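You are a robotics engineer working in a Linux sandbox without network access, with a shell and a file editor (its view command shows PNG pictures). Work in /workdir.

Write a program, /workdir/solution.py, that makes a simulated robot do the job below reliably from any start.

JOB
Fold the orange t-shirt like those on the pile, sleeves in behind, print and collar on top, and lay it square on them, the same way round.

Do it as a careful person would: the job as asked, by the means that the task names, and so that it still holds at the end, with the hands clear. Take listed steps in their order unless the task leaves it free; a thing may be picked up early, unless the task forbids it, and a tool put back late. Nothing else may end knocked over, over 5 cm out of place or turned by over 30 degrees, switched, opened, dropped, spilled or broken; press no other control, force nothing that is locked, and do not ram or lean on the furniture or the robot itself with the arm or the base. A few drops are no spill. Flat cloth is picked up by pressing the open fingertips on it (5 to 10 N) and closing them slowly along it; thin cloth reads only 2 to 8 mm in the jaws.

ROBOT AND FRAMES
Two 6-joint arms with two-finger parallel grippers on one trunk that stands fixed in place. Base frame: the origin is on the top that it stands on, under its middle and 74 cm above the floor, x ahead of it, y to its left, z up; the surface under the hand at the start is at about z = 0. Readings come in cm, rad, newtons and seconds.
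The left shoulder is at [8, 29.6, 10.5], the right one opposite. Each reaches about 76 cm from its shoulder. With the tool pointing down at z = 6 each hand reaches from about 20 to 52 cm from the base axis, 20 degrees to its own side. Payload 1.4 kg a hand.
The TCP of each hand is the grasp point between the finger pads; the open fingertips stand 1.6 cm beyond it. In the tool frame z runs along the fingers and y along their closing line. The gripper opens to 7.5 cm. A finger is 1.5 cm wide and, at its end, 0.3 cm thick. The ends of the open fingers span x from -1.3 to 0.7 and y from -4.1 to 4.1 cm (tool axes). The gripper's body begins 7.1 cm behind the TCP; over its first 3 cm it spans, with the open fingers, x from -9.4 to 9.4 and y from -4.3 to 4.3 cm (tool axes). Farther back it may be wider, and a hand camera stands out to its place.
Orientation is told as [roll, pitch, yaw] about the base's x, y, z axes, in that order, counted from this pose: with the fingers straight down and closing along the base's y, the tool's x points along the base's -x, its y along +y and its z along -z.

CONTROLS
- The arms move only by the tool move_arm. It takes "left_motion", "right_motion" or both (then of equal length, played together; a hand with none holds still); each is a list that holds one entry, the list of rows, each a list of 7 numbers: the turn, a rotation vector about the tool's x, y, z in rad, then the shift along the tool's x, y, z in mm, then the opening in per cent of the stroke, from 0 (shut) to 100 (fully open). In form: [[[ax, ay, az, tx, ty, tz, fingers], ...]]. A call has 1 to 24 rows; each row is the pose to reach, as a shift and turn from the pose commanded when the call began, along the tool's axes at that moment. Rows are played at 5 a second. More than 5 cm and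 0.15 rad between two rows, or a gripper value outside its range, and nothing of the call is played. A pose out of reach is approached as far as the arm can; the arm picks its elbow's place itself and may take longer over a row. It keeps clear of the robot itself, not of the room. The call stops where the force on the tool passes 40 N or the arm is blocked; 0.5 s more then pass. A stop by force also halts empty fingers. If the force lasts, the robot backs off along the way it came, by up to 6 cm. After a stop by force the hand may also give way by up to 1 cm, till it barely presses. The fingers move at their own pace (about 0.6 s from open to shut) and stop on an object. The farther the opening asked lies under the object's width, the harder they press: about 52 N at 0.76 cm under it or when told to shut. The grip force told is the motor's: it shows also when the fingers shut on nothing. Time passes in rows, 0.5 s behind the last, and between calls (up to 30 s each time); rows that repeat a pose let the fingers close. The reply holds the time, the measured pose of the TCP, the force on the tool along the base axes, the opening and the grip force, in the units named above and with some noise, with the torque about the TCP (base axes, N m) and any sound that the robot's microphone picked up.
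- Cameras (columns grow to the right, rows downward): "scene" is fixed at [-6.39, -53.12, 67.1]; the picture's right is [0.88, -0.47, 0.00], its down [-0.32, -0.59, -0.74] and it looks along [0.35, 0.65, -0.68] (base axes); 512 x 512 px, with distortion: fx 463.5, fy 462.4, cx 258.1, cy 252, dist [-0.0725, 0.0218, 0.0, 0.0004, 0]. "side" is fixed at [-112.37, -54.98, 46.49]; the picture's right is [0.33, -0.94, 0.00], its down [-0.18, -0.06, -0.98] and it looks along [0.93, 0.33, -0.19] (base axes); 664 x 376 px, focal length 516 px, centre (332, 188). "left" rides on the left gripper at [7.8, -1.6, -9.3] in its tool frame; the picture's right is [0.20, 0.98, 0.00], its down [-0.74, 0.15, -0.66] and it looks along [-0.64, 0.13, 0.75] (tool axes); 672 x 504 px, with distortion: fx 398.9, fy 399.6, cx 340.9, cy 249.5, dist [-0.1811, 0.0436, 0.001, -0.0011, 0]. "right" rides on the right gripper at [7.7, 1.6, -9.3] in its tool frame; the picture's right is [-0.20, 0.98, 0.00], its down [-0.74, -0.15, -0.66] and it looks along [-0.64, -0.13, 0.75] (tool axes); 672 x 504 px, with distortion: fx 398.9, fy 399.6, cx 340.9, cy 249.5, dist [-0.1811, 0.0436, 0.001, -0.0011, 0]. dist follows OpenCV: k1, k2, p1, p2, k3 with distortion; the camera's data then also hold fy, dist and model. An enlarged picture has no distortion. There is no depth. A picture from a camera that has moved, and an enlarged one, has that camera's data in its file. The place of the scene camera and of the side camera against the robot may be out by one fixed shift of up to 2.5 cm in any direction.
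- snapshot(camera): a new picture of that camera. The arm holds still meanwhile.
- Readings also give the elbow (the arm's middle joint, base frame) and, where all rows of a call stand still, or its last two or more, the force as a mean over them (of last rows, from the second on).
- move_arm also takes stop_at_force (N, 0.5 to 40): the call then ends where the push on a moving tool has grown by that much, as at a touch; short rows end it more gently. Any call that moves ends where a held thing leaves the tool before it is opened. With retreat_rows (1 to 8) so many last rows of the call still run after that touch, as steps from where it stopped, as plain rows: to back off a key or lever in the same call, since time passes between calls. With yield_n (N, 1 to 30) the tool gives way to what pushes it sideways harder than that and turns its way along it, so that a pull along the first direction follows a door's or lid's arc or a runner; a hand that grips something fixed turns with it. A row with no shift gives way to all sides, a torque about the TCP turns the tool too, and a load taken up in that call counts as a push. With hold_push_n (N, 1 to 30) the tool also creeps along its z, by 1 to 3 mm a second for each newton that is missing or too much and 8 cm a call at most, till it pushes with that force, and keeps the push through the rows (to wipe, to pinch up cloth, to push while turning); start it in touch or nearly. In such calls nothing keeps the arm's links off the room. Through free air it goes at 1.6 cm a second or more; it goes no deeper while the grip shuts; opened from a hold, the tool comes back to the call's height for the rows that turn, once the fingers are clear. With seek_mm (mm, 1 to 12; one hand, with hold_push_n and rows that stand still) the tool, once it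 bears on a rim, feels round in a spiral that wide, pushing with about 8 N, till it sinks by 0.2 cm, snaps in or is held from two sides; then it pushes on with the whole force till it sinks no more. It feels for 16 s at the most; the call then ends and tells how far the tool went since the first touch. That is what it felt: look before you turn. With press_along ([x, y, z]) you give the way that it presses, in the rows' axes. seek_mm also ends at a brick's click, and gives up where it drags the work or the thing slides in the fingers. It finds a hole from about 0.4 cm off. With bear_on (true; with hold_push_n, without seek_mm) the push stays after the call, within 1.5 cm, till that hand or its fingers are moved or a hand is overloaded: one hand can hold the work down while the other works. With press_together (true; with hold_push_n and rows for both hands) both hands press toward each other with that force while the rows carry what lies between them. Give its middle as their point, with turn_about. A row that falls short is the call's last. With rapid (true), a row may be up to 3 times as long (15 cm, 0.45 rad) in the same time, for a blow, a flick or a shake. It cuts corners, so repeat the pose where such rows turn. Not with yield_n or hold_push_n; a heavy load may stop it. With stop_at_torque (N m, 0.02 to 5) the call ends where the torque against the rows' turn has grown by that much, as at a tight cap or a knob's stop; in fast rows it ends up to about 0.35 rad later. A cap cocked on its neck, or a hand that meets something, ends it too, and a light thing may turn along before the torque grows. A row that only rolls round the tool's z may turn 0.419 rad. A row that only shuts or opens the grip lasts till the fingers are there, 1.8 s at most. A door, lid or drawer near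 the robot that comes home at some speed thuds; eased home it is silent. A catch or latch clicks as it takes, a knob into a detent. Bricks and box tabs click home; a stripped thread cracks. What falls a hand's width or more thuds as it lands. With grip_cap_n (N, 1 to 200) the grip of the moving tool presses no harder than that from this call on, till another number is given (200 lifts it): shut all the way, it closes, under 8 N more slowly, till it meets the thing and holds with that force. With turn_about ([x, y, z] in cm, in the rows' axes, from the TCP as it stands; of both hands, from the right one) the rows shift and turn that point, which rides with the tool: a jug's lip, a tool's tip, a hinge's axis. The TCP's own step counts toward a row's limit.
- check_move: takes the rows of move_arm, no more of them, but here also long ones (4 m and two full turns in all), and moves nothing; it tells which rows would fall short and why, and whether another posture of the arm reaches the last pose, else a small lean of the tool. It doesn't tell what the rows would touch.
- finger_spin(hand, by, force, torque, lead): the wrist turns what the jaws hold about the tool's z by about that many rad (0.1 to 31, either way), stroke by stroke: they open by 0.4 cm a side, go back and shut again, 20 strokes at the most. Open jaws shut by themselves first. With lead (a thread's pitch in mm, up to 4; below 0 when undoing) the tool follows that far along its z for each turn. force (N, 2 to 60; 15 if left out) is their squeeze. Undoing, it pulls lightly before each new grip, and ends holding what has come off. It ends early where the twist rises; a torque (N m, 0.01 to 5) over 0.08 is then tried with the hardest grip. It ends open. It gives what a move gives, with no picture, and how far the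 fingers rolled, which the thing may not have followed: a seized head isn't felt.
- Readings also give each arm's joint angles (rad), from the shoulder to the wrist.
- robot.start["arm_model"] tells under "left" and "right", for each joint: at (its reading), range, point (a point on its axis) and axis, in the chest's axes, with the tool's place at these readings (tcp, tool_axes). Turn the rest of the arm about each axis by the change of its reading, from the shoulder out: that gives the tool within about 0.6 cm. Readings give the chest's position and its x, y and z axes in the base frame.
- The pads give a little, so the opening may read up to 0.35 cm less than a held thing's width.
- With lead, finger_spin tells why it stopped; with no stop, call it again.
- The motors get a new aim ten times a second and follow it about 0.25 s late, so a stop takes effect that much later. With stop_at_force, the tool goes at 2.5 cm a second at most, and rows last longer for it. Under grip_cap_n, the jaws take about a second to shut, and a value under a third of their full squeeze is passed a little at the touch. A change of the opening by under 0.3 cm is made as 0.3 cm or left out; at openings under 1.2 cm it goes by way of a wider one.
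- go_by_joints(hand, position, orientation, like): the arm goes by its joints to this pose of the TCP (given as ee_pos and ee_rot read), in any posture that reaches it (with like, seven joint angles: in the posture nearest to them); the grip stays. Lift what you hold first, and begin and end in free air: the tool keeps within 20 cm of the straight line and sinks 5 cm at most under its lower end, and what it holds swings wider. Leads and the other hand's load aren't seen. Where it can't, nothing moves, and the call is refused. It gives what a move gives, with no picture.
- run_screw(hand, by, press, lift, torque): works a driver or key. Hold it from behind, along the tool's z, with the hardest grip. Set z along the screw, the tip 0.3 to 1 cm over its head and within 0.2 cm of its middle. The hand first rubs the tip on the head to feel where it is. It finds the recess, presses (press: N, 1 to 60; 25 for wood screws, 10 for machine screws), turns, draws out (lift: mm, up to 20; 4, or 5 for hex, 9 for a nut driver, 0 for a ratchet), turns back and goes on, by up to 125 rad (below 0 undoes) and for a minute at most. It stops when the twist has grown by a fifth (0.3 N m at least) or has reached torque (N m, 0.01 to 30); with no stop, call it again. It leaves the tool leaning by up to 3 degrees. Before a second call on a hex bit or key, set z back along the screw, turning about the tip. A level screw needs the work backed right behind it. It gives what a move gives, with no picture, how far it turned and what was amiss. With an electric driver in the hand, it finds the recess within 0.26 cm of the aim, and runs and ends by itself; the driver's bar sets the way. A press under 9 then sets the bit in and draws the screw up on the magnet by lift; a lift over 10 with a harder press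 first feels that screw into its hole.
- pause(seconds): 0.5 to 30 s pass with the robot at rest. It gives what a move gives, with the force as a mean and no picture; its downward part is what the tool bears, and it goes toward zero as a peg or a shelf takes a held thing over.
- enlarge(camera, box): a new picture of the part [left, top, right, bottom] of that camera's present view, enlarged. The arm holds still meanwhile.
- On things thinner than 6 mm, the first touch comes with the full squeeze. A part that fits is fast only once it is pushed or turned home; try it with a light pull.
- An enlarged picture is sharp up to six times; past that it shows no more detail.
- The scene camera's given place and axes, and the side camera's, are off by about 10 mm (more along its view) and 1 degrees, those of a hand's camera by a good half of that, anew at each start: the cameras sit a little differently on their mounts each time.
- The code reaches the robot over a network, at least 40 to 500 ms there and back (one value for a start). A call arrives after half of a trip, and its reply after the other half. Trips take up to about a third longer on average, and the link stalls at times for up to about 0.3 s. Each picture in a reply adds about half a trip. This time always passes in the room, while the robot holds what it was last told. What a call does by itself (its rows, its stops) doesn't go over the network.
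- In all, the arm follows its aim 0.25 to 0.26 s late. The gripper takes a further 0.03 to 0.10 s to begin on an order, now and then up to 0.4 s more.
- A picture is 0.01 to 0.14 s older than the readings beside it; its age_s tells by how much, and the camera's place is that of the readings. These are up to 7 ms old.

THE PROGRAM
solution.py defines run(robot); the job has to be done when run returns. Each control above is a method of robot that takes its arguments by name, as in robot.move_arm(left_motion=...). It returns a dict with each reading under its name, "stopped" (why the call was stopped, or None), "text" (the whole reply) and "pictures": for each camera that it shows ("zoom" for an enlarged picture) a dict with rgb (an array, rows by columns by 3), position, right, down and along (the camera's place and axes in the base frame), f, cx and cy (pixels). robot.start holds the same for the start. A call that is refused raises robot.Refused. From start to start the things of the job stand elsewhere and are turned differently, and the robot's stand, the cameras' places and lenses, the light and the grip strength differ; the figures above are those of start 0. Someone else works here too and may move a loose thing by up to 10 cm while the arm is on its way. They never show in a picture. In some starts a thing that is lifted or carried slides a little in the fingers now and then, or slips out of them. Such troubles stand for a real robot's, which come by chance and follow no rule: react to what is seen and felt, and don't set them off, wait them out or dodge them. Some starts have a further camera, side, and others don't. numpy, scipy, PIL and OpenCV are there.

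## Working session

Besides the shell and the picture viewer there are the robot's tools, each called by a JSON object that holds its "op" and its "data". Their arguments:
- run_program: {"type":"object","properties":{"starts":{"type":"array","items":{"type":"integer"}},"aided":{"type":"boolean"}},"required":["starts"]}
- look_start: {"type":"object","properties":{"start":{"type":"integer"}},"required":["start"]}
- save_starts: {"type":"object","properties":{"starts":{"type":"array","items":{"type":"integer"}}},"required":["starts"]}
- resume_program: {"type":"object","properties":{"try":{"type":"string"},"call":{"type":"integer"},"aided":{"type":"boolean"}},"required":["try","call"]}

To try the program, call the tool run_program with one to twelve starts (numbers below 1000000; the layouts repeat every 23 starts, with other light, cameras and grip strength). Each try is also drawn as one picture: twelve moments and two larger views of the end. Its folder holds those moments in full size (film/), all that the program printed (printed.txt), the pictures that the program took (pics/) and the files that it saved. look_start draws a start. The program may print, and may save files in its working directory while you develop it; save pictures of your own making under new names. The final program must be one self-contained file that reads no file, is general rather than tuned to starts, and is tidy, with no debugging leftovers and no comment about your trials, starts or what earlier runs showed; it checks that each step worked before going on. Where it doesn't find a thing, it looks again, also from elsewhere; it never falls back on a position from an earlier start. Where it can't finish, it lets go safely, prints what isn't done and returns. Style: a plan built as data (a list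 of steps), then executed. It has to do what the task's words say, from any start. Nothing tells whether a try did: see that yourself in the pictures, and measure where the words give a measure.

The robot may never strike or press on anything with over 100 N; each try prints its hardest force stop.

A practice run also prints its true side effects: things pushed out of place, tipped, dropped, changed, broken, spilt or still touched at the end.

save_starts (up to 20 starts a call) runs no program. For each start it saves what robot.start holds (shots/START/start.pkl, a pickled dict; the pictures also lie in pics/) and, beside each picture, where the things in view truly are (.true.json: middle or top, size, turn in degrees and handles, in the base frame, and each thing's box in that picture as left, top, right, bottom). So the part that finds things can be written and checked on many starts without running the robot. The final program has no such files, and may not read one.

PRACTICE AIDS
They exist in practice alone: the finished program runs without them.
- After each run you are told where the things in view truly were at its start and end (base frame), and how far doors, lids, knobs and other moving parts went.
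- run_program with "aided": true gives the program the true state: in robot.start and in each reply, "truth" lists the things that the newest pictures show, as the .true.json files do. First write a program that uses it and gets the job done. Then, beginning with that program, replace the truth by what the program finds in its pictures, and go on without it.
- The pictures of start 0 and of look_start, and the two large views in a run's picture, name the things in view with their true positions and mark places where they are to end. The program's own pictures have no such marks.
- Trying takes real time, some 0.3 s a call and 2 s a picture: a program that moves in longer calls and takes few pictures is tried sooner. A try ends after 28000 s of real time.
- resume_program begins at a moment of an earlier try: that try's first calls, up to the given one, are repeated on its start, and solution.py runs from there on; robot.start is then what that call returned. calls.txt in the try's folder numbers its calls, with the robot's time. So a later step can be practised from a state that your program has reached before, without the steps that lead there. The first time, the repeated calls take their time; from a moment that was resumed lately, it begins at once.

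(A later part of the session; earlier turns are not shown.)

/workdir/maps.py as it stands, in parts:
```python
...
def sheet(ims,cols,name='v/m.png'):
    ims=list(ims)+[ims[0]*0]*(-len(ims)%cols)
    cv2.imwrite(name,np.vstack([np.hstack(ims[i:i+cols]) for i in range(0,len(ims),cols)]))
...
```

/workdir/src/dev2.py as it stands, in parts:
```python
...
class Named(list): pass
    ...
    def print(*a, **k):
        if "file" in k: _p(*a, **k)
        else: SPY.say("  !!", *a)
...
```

```bash
cd /workdir; cat > seq.py <<'E'
import sys,glob,re
ab={'lay_out/string_out':'S','lay_out/stretch':'X','lay_out/lay_by_side':'T','drag/fetch':'fetch','drag/slide':'slide','side_fold/folds':'FOLD','half_fold/folds':'HALF','delivery/deliveries':'DELIVER','drag/square_up':'NUDGE'}
for d in sorted(glob.glob('runs/%s_start*'%sys.argv[1]),key=lambda d:int(d.split('start')[1])):
    k=int(d.split('start')[1]); o='%d(L%d):'%(k,k%23); n=0
    for l in open(d+'/brief.txt'):
        w=l.split()
        if not w: continue
        if w[0]=='LOOK': n=int(w[1]); real=w[4]
        elif w[0]=='>': o+=' %d%s'%(n,ab.get(w[1],w[1].split('/')[0]))
        elif w[0]=='span': o+='%.0f'%float(w[1])
        elif w[0]=='sides': o+=' (%s%s)'%(w[1][2:],w[2])
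        elif w[0]=='ok': o+=' ['+w[1][3:]+']'
        elif w[0]=='!!': o+=' !'+l.split(':')[-1].strip()[:22].replace(' ','_')
        elif w[0] in('NO','Traceback'): o+=' '+w[0]
    print(o,real)
E
cat > sheet.py <<'E'
# sheet.py RUN size cols starts(with optional :a-b)
import sys,glob,cv2,numpy as np
sz,cols=int(sys.argv[2]),int(sys.argv[3]); I=[]
for a in sys.argv[4:]:
    k,_,r=a.partition(':'); lo,_,hi=(r or '0-99').partition('-'); hi=hi or lo
    for f in sorted(glob.glob('runs/%s_start%s/top*.png'%(sys.argv[1],k))):
        n=int(f.split('top')[1][:-4])
        if int(lo)<=n<=int(hi): im=cv2.resize(cv2.imread(f),(sz,sz),interpolation=cv2.INTER_AREA); cv2.putText(im,'%s.%d'%(k,n),(2,12),0,0.45,(0,255,255),1); I.append(im)
while len(I)%cols: I.append(0*I[0])
cv2.imwrite('v/m.png',np.vstack([np.hstack(I[i:i+cols]) for i in range(0,len(I),cols)]))
E
python3 seq.py 037; rm -f v/m.png; python3 sheet.py 037 160 12 69:1-99 70:1-99 72:1-99 73:1-99 74:1-99 75:1-99
```

```text
69(L0): 0S !a_pinch_took_no_cloth. 1S !there_is_no_clear_way_ 2S 2S 2S 2S 2S 3X53 (59n30) 4T48 5X54 6X56 (81n2) 7T45 (91n0) 8T45 [half_open] 9FOLD [strip] 10slide [strip] 11HALF !a_pinch_took_no_cloth. [strip] 12HALF [packet] 13slide 14X34 15S !there_is_no_clear_way_ 16S !there_is_no_clear_way_ 17S 17S 17S 17S 17S !there_is_no_clear_way_ 18S !there_is_no_clear_way_ 19S 19S 19S 19S 19S real=2353
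70(L1): 0S 1S 2X51 3X53 (88n1) 4T46 (89n0) 5T45 (90n1) 6T44 [half_open] 7FOLD !a_pinch_took_no_cloth. [half_open] 8FOLD [strip] 9HALF [packet] 10slide 11X33 12S 13S 14X50 (91n2) 15T42 real=2383
72(L3): 0S 1X41 2X48 (66n2) 3X52 (64n2) 4T44 (62n1) 5T42 (87n1) 6T41 (86n1) 7T !a_pose_was_out_of_reac42 (65n44) 8T48 9X48 10X48 11X45 12X51 13X51 real=2368
73(L4): 0S 1X !a_pinch_took_no_cloth.38 2X42 3X52 4X53 (66n2) 5T49 (58n1) 6T47 (85n0) 7T !the_held_thing_left_th52 8X28 9X52 10X55 (87n2) 11T45 (92n1) 12T44 (91n1) 13T44 (88n1) 14T44 [half_open] 15FOLD [strip] real=2325
74(L5): 0S 1S 2X52 3X45 4X52 5X46 6X !a_pinch_took_no_cloth.44 7X52 8X48 9X47 10S 11S 12X52 13X !the_held_thing_left_th42 14X47 real=2381
75(L6): 0S 1X40 (77n1) 2T37 (86n3) 3T40 [half_open] 4slide [half_open] 5slide [half_open] 6slide [half_open] 7slide [half_open] 8X53 9X46 10X47 11X48 12X48 13X !a_pinch_took_no_cloth.38 14X48 15S 16X46 real=2365
78(L9): 0S 1S 2X !a_pinch_took_no_cloth.46 3X52 4X53 (71n4) 5T !a_pinch_took_no_cloth.38 (70n5) 6T !there_is_no_clear_way_ (68n4) 7T 7T 7T 7T 7T 7T 7T 7fetch (73n4) 8T !a_pose_was_out_of_reac (73n5) 9T48 (80n2) 10T45 (86n1) 11T45 (90n1) 12T44 13X53 14X53 (83n2) 15T45 (88n1) 16T41 (82n1) 17T43 (88n3) 18T43 real=2306
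79(L10): 0S 1S 2X51 (62n1) 3T44 (92n1) 4T45 [half_open] 5FOLD [strip] 6HALF [packet] 7DELIVER [stacked] 8NUDGE 9X !the_force_on_the_tool_32 10X !the_force_on_the_tool_33 11X 11X 11X 11X 11X 11X 11X46 12X51 13X52 14X52 15X37 real=2343
82(L13): 0S 1S 2X48 3X !a_pinch_took_no_cloth.51 4X54 (81n2) 5T43 (82n0) 6T46 (94n2) 7T45 [half_open] 8FOLD [strip] 9slide [strip] 10HALF !a_pinch_took_no_cloth. [strip] 11HALF 12X37 13X45 14X53 15X !the_held_thing_left_th46 16S real=2327
85(L16): 0S 1S 2X48 3X !a_pinch_took_no_cloth.40 4X50 5X54 (82n3) 6T46 (87n2) 7T46 (84n3) 8T44 (85n2) 9T !the_held_thing_left_th51 10X50 11X41 12X49 13X48 (73n2) 14T44 (81n3) 15T45 real=2312
91(L22): 0S !there_is_no_clear_way_ 1S !there_is_no_clear_way_ 2S 2S 2S !there_is_no_clear_way_ 3S 3S 3S !a_pose_was_out_of_reac 4S 4S 4S 4S 4S 4S 4S 5S !there_is_no_clear_way_ 6S !there_is_no_clear_way_ 7S 7S 7S 7S 7S !there_is_no_clear_way_ 8S 8S 8S 8S 8S 9X52 (68n3) 10T45 (77n2) 11T45 (85n2) 12T45 (91n2) 13T !the_held_thing_left_th52 14X40 15X50 (71n3) 16T50 (63n2) 17T44 18X52 19X52 (62n2) 20T44 real=2369
278(L2): 0S 1X44 2X50 3X54 (70n1) 4T47 (89n1) 5T44 (89n1) 6T44 [half_open] 7FOLD [strip] 8HALF 9X34 10S !a_pinch_took_no_cloth. 11S 12X53 13X48 real=2350
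```

View /workdir/v/m.png

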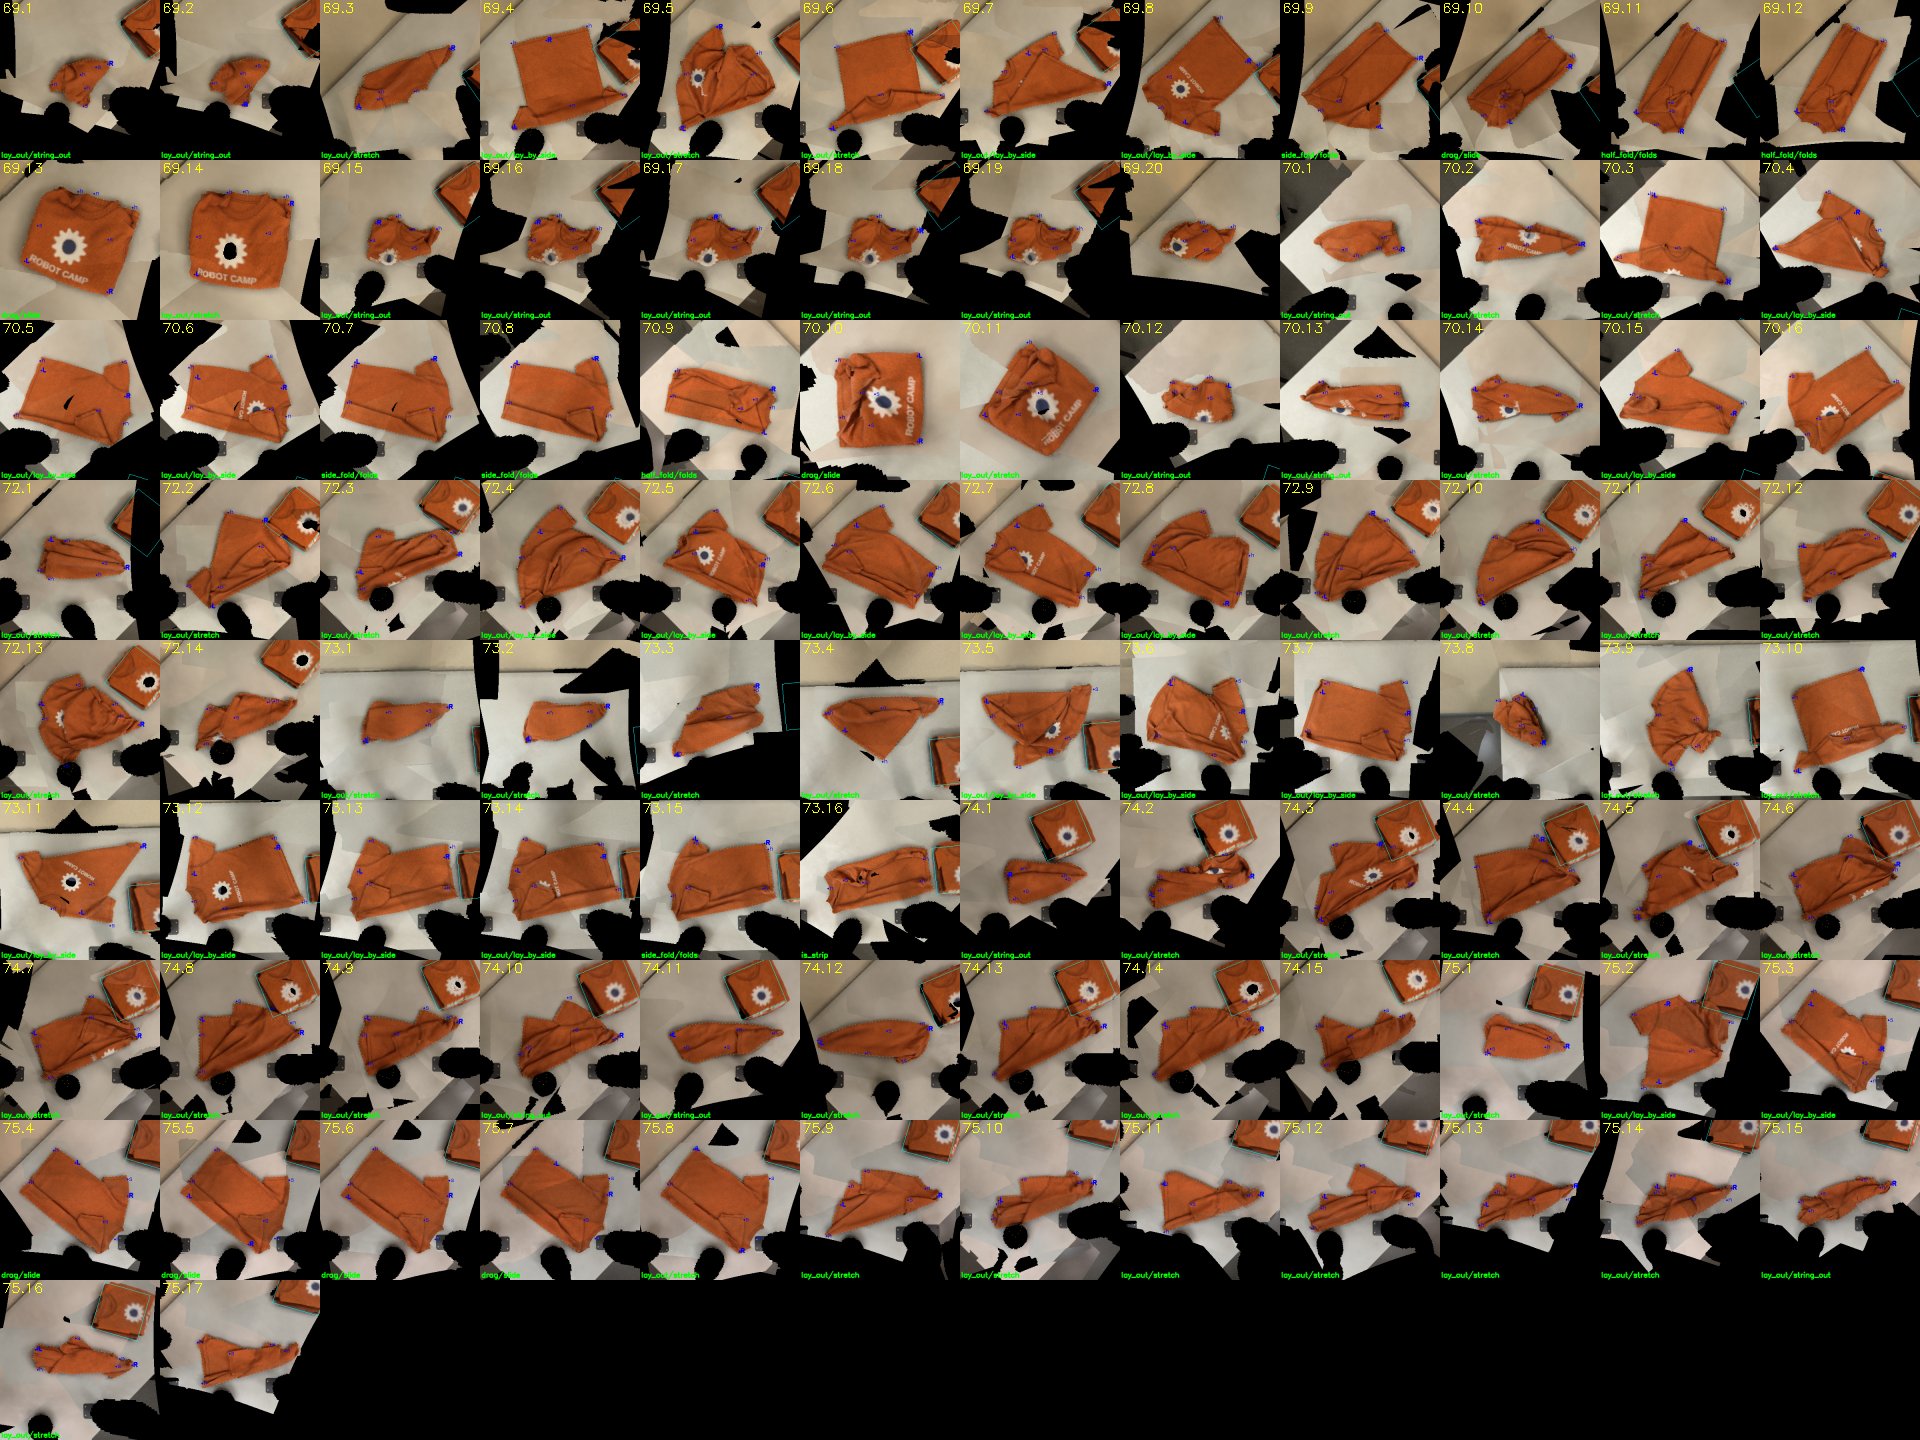

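```bash
cd /workdir && wc -l src/*.py && cat src/p7_grip.py src/p8_moves.py
```

```text
    72 src/base0.py
     1 src/cfg.py
    74 src/dev.py
   144 src/dev2.py
    22 src/e1.py
    13 src/e10.py
    18 src/e11.py
    17 src/e12.py
    46 src/e13.py
    24 src/e14.py
    26 src/e15.py
    23 src/e16.py
    18 src/e17.py
    49 src/e2.py
    95 src/e3.py
   147 src/e4.py
   104 src/e5.py
    66 src/e6.py
    49 src/e7.py
    55 src/e8.py
    35 src/e9.py
    49 src/e_common.py
    78 src/kin0.py
    74 src/old_p3.py
   174 src/p1_body.py
   271 src/p2_motion.py
   115 src/p3_pictures.py
   135 src/p4_survey.py
   326 src/p5_eyes.py
   177 src/p6_shape.py
   236 src/p7_grip.py
   123 src/p8_moves.py
   120 src/p9_places.py
   258 src/pa_steps.py
    56 src/pb_plan.py
    57 src/x1.py
    66 src/x2.py
     3 src/x3.py
  3416 total


# ---------------------------------------------------------------- handling cloth

def stop(place, height, turn=0.0, lean=(0.0, 0.0), give=0.3, speed=15.0):
    """A point on the fingertips' path.

    The tool has turned about the vertical by `turn` and its fingers lean by the level vector `lean`.
    The hands may stray by about `give` cm together, and they get there at `speed` cm/s."""
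    return np.array([*place[:2], height, turn, *lean, give, speed])


def upright(axes):
    """The tool's axes with the fingers swung straight down."""
    swing = unit(np.cross(axes[:, 2], -UP) + 1e-9) * np.arccos(np.clip(-axes[2, 2], -1, 1))
    return Rotation.from_rotvec(swing).as_matrix() @ axes


class Route:
    """Joint angles that take one or both hands along paths of stops, clear of the room and each other."""

    def __init__(self, room, paths, starts, axes):
        self.room, self.hands, self.axes = room, list(paths), axes
        stops = np.stack([[stop(tip[:2], tip[2])] + list(paths[hand])
                          for hand in paths for tip in tip_of(hand, starts[hand])[:1]], 1)
        steps = np.diff(stops, axis=0)
        counts = np.maximum(np.linalg.norm(steps[..., :3], axis=-1) / 6, np.abs(steps[..., 3]) / 0.3).max(1).astype(int) + 1
        stages = np.array([start + step * (index + 1) / count
                           for start, step, count in zip(stops, steps, counts) for index in range(count)])
        self.aims, self.speeds = stages[..., :3], np.repeat(stops[1:, 0, 7], counts)
        self.give = np.minimum(stages[:, 0, 6:7], [99.0, 99.0, 1.5])
        leans = Rotation.from_rotvec(np.cross(at_height(stages[..., 4:6], 0.0), UP).reshape(-1, 3)).as_matrix()
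        self.wishes = leans.reshape(len(stages), -1, 3, 3) @ spin(2, stages[..., 3]) @ [axes[hand] for hand in paths]
        first = np.array([starts[hand] for hand in paths])
        yaws = np.unwrap(bearing(np.concatenate([stops[:1], stages])[..., :2] - [ARM_BASE[hand] for hand in paths]), axis=0)
        joints = np.tile(first, (len(stages), 1, 1))
        joints[..., 0] += yaws[1:] - yaws[0]
        joints[..., 5] = np.clip(joints[..., 5] + yaws[1:] - yaws[0] - stages[..., 3], -1.9, 1.9)
        joints = self.improve(first, joints)
        self.ways = {hand: joints[:, index] for index, hand in enumerate(paths)}
        position, turn, leeway = self.measure(joints)
        self.cost = (self.misfits(joints) ** 2).sum(-1).mean() / 10
        self.possible = leeway.min() > -0.8 and np.abs(position).max() < 3.5

    def measure(self, joints):
        """For each stage: the misses in position and in turn, both weighted, and the leeways in cm."""
        tips, balls, turn, leeway = [], [], [], []
        for index, hand in enumerate(self.hands):
            own = joints[..., index, :]
            tip, axes = tip_of(hand, own)
            tips.append(tip)
            balls.append(balls_of(hand, own, 1.0))
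            turn += [3.0 * (axes - self.wishes[:, index])[..., 1], 2.0 * (axes - self.wishes[:, index])[..., 2]]
            leeway += [self.room.leeway(balls[-1]),
                       50 * (np.minimum(own - JOINT_LOW[hand] - [0, 0, 0.4, 0, 0, 0], JOINT_HIGH[hand] - own) - 0.07)]
        misses = [tip - self.aims[:, index] for index, tip in enumerate(tips)]
        position = [miss / self.give for miss in misses]
        if len(tips) == 2:
            span = np.linalg.norm(self.aims[:, 0] - self.aims[:, 1], axis=-1)
            position += [(misses[0] - misses[1]) / self.give,
                         (np.linalg.norm(tips[0] - tips[1], axis=-1) - span)[..., None] / 0.2]
            leeway += [gaps(own, RADII, other, RADII) - 2.0 for own, other in (balls, balls[::-1])]
        return [np.concatenate(part, -1) for part in (position, turn, leeway)]

    def misfits(self, joints):
        position, turn, leeway = self.measure(joints)
        return np.concatenate([position, turn, 2.0 * soft_excess(0.7 - leeway, 0.6)], -1)

    def improve(self, first, joints):
        """Damped Gauss-Newton steps on the misfits and on the joints' motion from stage to stage."""
        count, size = len(joints), first.size
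        probes = 1e-4 * np.eye(size + 1, size, -1).reshape(-1, 1, *first.shape)
        weights = np.tile(4.0 * TRAVEL_WEIGHTS, len(first))
        motion = np.kron(np.eye(count) - np.eye(count, k=-1), np.diag(weights))
        for damping in np.geomspace(10, 300, 28):
            misfits = self.misfits(joints + probes)
            slopes = np.swapaxes(misfits[1:] - misfits[0], 0, 1) / 1e-4
            moved = (np.diff(joints, axis=0, prepend=first[None]).reshape(count, size) * weights).ravel()
            matrix = linalg.block_diag(*(slopes @ np.swapaxes(slopes, 1, 2) + damping * np.eye(size)))
            step = np.linalg.solve(matrix + motion.T @ motion, (slopes @ misfits[0][..., None]).ravel() + moved @ motion)
            step = step.reshape(joints.shape)
            joints = joints - step / np.maximum(np.abs(step).max(-1, keepdims=True) * np.sqrt(damping), 1)
        return joints


class Grip:
    """A pinch at the cloth's edge that takes in `bite` cm of it, and the path to take it along."""

    def __init__(self, edge, inward, path=(), bite=2.8, slack=0.3, opening=4.0, height=0.0, tilt=0.0, advance=0.35):
        self.inward, self.path, self.slack, self.opening = unit(inward), path, slack, opening
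        self.height, self.tilt, self.advance = height, tilt, advance * opening * (height < 1.0)
        self.point, self.taut = edge + (bite - opening / 2) * self.inward, False

    def postures(self, hand, room, half_turn):
        """Ways to set both fingertips down, as joint angles high, low, down and shut, with their costs."""
        turns, leans = (values.ravel() for values in np.meshgrid(np.linspace(-1, 1, 5), np.radians(np.arange(-48, 49, 4))))
        yaws = bearing(self.inward) + turns * self.slack + (half_turn - 0.5) * np.pi
        axes = (spin(2, yaws) @ spin(0, (1 - 2 * half_turn) * self.tilt) @ spin(1, leans) @ TOOL_DOWN)[:, None]
        tips = at_height(self.point + np.outer([0, 0, self.advance], self.inward), self.height + np.array([4.0, 0, 0]))
        joints, slack = joints_for(hand, tips - FINGER_BEYOND * axes[..., 2], axes)
        good = (slack.min(1) > 0.07) & (self.height > 1.0 or room.clearance(self.point - self.opening / 2 * self.inward) > 1.0)
        joints = np.clip([[2.2, -1.2, 0], *np.eye(3)] @ joints[good], JOINT_LOW[hand] + 0.07, JOINT_HIGH[hand] - 0.07)
        crowding = room.crowding(balls_of(hand, joints[:, ::2], self.opening)).max(-1, initial=0)
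        path = np.array([stop(self.point, 0.0)] + self.path)
        yaws = np.unwrap(bearing(path[:, :2] - ARM_BASE[hand]))
        rolls = joints[:, 2, 5:] + yaws - yaws[0] - path[:, 3]
        cost = (2.0 * leans[good] ** 2 + 0.4 * turns[good] ** 2 + 1.5 * crowding
                + (0.05 * rolls ** 2 + 2.0 * np.maximum(np.abs(rolls) - 1.6, 0) ** 2).max(1, initial=0))
        best = [index for index in np.argsort(cost) if crowding[index] < 0.8][:60]
        return joints[best], cost[best]


def pinch_choices(room, grips):
    """For grips given by hand, the best postures for each way round of the tools, as (cost, postures by hand)."""
    for pair in itertools.product(*([grip.postures(hand, room, half) for half in (0, 1)] for hand, grip in grips.items())):
        ways, costs = zip(*pair)
        cost = costs[0]
        if len(grips) == 2:
            first, second = (balls_of(hand, way[:, ::2], grips[hand].opening) for hand, way in zip(grips, ways))
            crowding = arms_crowding(first[:, None], second[None], 4.0).max(-1, initial=0)
            cost = np.where(crowding < 4.0, costs[0][:, None] + costs[1] + 0.15 * crowding, np.inf)
        if np.isfinite(cost).any():
            picks = np.unravel_index(cost.argmin(), cost.shape)
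            yield cost.min(), {hand: way[pick] for hand, way, pick in zip(grips, ways, picks)}


class Move:
    """The best way to take one of several sets of grips, each given by hand, along their paths."""

    def __init__(self, room, options, tries=4):
        choices = sorted(((cost, postures, grips) for grips in options for cost, postures in pinch_choices(room, grips)),
                         key=lambda choice: choice[0])
        self.cost = np.inf
        for cost, postures, grips in choices[:tries]:
            if np.isfinite(self.cost) and cost > choices[0][0] + 0.4:
                break
            route = Route(room, {hand: grip.path for hand, grip in grips.items()},
                          {hand: way[3] + (way[1] - way[2]) / 2 for hand, way in postures.items()},
                          {hand: upright(pose_of(hand, way[3])[1]) for hand, way in postures.items()})
            if route.possible and cost + route.cost < self.cost:
                self.cost, self.grips, self.postures, self.route = cost + route.cost, grips, postures, route
        if not np.isfinite(self.cost):
            raise Failure("the arms do not reach or have no room for the move")


def possible(room, options):
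    """The move for some sets of grips, if there is one."""
    try:
        return Move(room, options)
    except Failure:
        return None


PINCH_FORCE, EMPTY_WIDTH = 4.0, 0.08
TAUT_LAG, WIDEST_SPAN = 3.5, 56.0


def pinch(arms, move):
    """Press the open fingertips on the cloth, close them slowly along it and lift them a little."""
    grips, ways = move.grips, move.postures

    def pressing(hand, joints, force):
        return joints + push_offset(hand, joints, -force * UP)

    arms.travel({hand: ways[hand][0] if hand in grips else
                 arms.parking(hand, balls_of(other, np.concatenate([ways[other], move.route.ways[other]])), RADII + 4.0)
                 for hand, other in OTHER.items()}, {hand: grip.opening for hand, grip in grips.items()})
    arms.play({hand: [way[1]] for hand, way in ways.items()})
    arms.trim(grips)
    arms.play({hand: [way[2], pressing(hand, way[2], PINCH_FORCE)] for hand, way in ways.items()}, 8.0)
    arms.play({hand: [pressing(hand, way[3], PINCH_FORCE + 2)] for hand, way in ways.items()},
              openings=dict.fromkeys(grips, 0.0), rows=7)
    arms.play({hand: [way[3], way[3] + (way[1] - way[2]) / 2] for hand, way in ways.items()})
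    if min(arms.width(hand) for hand in grips) < EMPTY_WIDTH:
        raise Failure("a pinch took no cloth")


def go_along(arms, paths, axes):
    """Take hands along paths from where they are, with their turns counted from some axes."""
    route = Route(arms.room, paths, arms.joints, axes)
    arms.play(route.ways, route.speeds)


def go_taut(arms, move):
    """Go to the paths' second stops, part the hands till the cloth holds them back, and go on at that span."""
    paths = np.array([grip.path for grip in move.grips.values()])
    middle, axes = paths[..., :3].mean(0), move.route.axes

    def apart(pose):
        return np.linalg.norm(pose("left")[0] - pose("right")[0])

    def go(stops, spans):
        paths[:, stops, :3] = middle[stops] + np.reshape(spans, (-1, 1)) / 2 * unit(paths[:, stops, :3] - middle[stops])
        go_along(arms, dict(zip(move.grips, paths[:, stops])), axes)

    span = apart(arms.pose) + 6.0
    go([0, 1], [span - 5.0, span])
    axes = {hand: spin(2, paths[0, 1, 3]) @ axes[hand] for hand in axes}
    paths[..., 3] = 0.0
    while span < WIDEST_SPAN and apart(arms.pose) - apart(arms.measured) < TAUT_LAG:
        span = min(span + 7.0, WIDEST_SPAN)
        go([1], span)
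    go(slice(2, None), apart(arms.measured) + np.r_[np.full(paths.shape[1] - 4, 1.0), 0.3, -0.3])


def release(arms, hands):
    """Open the fingers a little and draw them out of the cloth, backward and then up."""
    with contextlib.suppress(Failure):
        arms.play({}, openings=dict.fromkeys(hands, 2.5))
    paths = {}
    for hand in hands:
        tip, axes = arms.pose(hand)
        paths[hand] = [stop(place, place[2], give=give, speed=12)
                       for place, give in ((tip - 4 * axes[:, 2], 0.5), (tip - 5 * axes[:, 2] + 4 * UP, 2.0))]
    with contextlib.suppress(Failure):
        go_along(arms, paths, {hand: arms.pose(hand)[1] for hand in hands})


def perform(arms, move):
    pinch(arms, move)
    if any(grip.taut for grip in move.grips.values()):
        go_taut(arms, move)
    else:
        arms.play(move.route.ways, move.route.speeds)
    release(arms, move.grips)


def let_go(arms, place):
    """Lower whatever is held up toward a free place on the table, and take the hands off it."""
    tips = {hand: arms.pose(hand)[0] for hand in HANDS if arms.opening[hand] < STROKE - 0.5}
    if any(tip[2] > 10 and EMPTY_WIDTH < arms.width(hand) < 2.0 for hand, tip in tips.items()):
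        shift = at_height(place, 0.0) - np.mean(list(tips.values()), 0)
        go_along(arms, {hand: [stop(tip + 0.7 * shift, 0.8 * tip[2], give=4), stop(tip + shift, 8.0, give=4)]
                        for hand, tip in tips.items()}, {hand: upright(arms.pose(hand)[1]) for hand in tips})
    if tips:
        release(arms, tips)


# ---------------------------------------------------------------- the moves of folding
# Each gives sets of grips to choose from. The side that is folded first is the one at positive "out".

BITE = 2.8
FOLD_LINE_MIDDLE, FOLD_LINE_SPAN, FOLD_LINE_DROP = 22.3, 40.5, 38.0


def either_way(grips):
    return [dict(zip(hands, grips)) for hands in (HANDS, HANDS[::-1])]


def end_grip(shirt, end, height=0.0):
    return Grip(end, shirt.inward(end), bite=3.2, slack=0.8, opening=4.5, height=height)


def fold_line_grips(shirt, side, width):
    """Pairs of grips at the hem and the shoulder of a side, each with whether both lie on its fold line."""
    corner, (out, up) = side_ends(shirt, side)[0], side.axes

    def ridge(edge, inward):
        return Grip(shirt.nearest(edge) + 2.5 * inward, -out, bite=2.0, slack=0.5, advance=0.02)

    shoulder = ridge(side.on_table([width / 2 + 0.8, 44.4]), -up)
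    hem = [corner - distance * out for distance in (HEM_CORNER[0] - width / 2, 13.0)]
    if all(np.linalg.norm(shirt.nearest(point) - point) < 0.6 + 0.2 * np.linalg.norm(point - corner) for point in hem):
        yield (ridge(hem[0], up), shoulder), True
    yield (Grip(corner, shirt.inward(corner) + up, bite=3.0, slack=0.7), shoulder), False


def lay_out(grips, goal, drop, span=0.0):
    """Hang cloth up by one or two grips, given by hand, and lay it down toward a line."""
    points = [grip.point for grip in grips.values()]
    turn = wrap(goal.collar - bearing(points[-1] - points[0])) if span else 0.0
    grips = {hand: copy.copy(grip) for hand, grip in grips.items()}
    for grip, up in zip(grips.values(), (-span / 2, span / 2)):
        grip.taut = span > 0
        grip.path = [stop(grip.point, 12 + 6 * grip.height, give=3, speed=18)] + [
            stop(goal.on_table([out, up]), z, turn, lean * goal.axes[0], give, speed) for out, z, lean, give, speed in (
                (8 - drop, drop + 7, 0, 5, 25), (-3 - drop, drop + 4.5, -0.2, 2.5, 15), (-0.45 * drop, 0.45 * drop + 3.5, -0.3, 1.5, 18),
                (-5, 9, -0.5, 1.0, 18), (-1.2, 4, -0.7, 1.0, 13), (-1.2, 1.5, -0.8, 0.7, 12))]
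    return [grips]


def arch(start, goal, land, turns=(0.0, 0.0), splay=0.0):
    """The path that folds cloth over, so that the part in the air always hangs straight down."""
    back, top = unit(start - goal), (np.linalg.norm(start - goal) + land) / 2
    turns = np.interp([0.35, 0.65, 1.0], [0, 1], turns)
    return [stop(start - 0.85 * top * back, 0.85 * top, turns[0], splay + 0.1 * back, 0.9, 16),
            stop(start - 1.15 * top * back, 0.85 * top, turns[1], splay + 0.4 * back, 0.5, 12),
            stop(goal, land, turns[2], splay + 0.9 * back, 0.3, 12)]


def side_fold(shape, folds, corners):
    """Take the hem corner and the sleeve's end of the side that is still out, and fold it in."""
    choices = []
    for corner, fold, bite, ways in zip(corners, folds, (2.3, BITE),
                                        ([[0.4, 0.92], [0.87, 0.5]], [[0.9, -0.45], [0.3, -0.95]])):
        choices.append([])
        for way in ways @ shape.axes:
            held = corner + bite * way
            goal = shape.on_table(mirrored(shape.on_shirt(held)) - [2 * fold + 1.7, 0])
            choices[-1].append(Grip(corner, way, arch(held, goal, 1.2), bite))
    return [option for grips in itertools.product(*choices) for option in either_way(grips)]


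def towed(strip, distance, turn):
    """Where a strip comes to lie when it is towed by its shoulders."""
    return Placement(strip.origin + distance * heading(strip.collar + turn / 2), strip.collar + turn, strip.sense)


def half_fold(strip, length, corners, tow):
    """Take a strip's shoulders, tow it by them and lay them on its hem."""
    grips, height = [], min(3.0 + 0.25 * tow[0], 8.0)
    for corner, sign in zip(corners, (-1, 1)):
        inward = unit(np.array([-sign, -1.0]))
        held, path = strip.on_shirt(corner) + 2.2 * inward, []
        for share in (0.1, 0.55, 1.0):
            moved = towed(strip, share * tow[0], share * tow[1])
            splay = -0.3 * sign * moved.axes[0]
            path.append(stop(moved.on_table(held - [0, height ** 2 / 30]), height, share * tow[1], splay, 0.4, 10))
        path += arch(moved.on_table(held), moved.on_table([held[0] + 0.7 * sign, length - held[1] - 3.2]), 1.8,
                     (tow[1], tow[1] + 1.3 * sign * strip.sense), splay)
        grips.append(Grip(corner, inward @ strip.axes, path[0 if tow[0] else 3:], 2.2, 0.4))
    return either_way(grips)


def folded(strip, length=LENGTH):
    """The axes of the packet that a strip becomes: from the middle of its fold, out to its left."""
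    return Placement(strip.on_table([0, length / 2]), strip.collar + np.pi, -1)


def drag(shape, handles, goal, height=0.0):
    """Slide flat cloth to another place by handles: points of its rim, with the way into the cloth."""
    turn, grips = wrap(goal.collar - shape.collar), []
    middle, bite = handles[:, :2].mean(0), 4.2 if height else BITE
    for handle in handles:
        inward, path = unit(handle[2:]), []
        for share, z in ((0.15, 1.8), (0.55, 2.0), (0.95, 1.8), (1.0, 0.6)):
            between = Placement((1 - share) * shape.on_table(middle) + share * goal.on_table(middle),
                                shape.collar + share * turn, shape.sense)
            path.append(stop(between.on_table(handle[:2] + (1.5 if height else 2.2) * inward - middle), height + z, share * turn, speed=10))
        grips.append(Grip(shape.on_table(handle[:2]), inward @ shape.axes, path, bite, 0.5, bite + 1.2, height))
    return either_way(grips)


def delivery(packet, corners, goal, top):
    """Take both layers of a packet near its open corners, hang it up and lay it down fold first."""
    turn, grips = wrap(goal.collar - packet.collar), {}
    for hand, corner in zip(HANDS, corners):
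        inward = unit(np.array([-SIDE[hand], -0.2]))
        (out, hang), splay = packet.on_shirt(corner) + 3.0 * inward, -0.4 * SIDE[hand]
        path = [stop(packet.on_table([out, share * hang]), z, 0, [splay, lean] @ packet.axes, give, 12)
                for share, z, lean, give in ((0.9, 0.4 * hang, 0, 1), (0.6, 0.85 * hang, 0.2, 2), (0.4, hang + 5, 0.3, 4))]
        halfway = Placement((packet.on_table([0, 0.4 * hang]) + goal.origin) / 2, packet.collar + turn / 2, packet.sense)
        path.append(stop(halfway.on_table([out, 0]), top + hang + 4, turn / 2, [splay, 0.3] @ halfway.axes, 6, 16))
        path += [stop(goal.on_table([out, up]), top + z, turn, [splay, lean] @ goal.axes, give, speed)
                 for up, z, lean, give, speed in (
                     (0, hang + 3, 0.3, 2, 16), (2.5, hang - 1, 0.3, 0.6, 7), (0.55 * hang, 0.65 * hang, 0.2, 0.6, 10),
                     (0.85 * hang, 0.35 * hang, 0, 0.6, 10), (hang, 3.0, 0, 0.6, 8), (hang - 0.3, 1.5, 0, 0.6, 8))]
        grips[hand] = Grip(corner, inward @ packet.axes, path, 3.8, 0.3, 5.2, 0.3, 0.12)
    return [grips]
```

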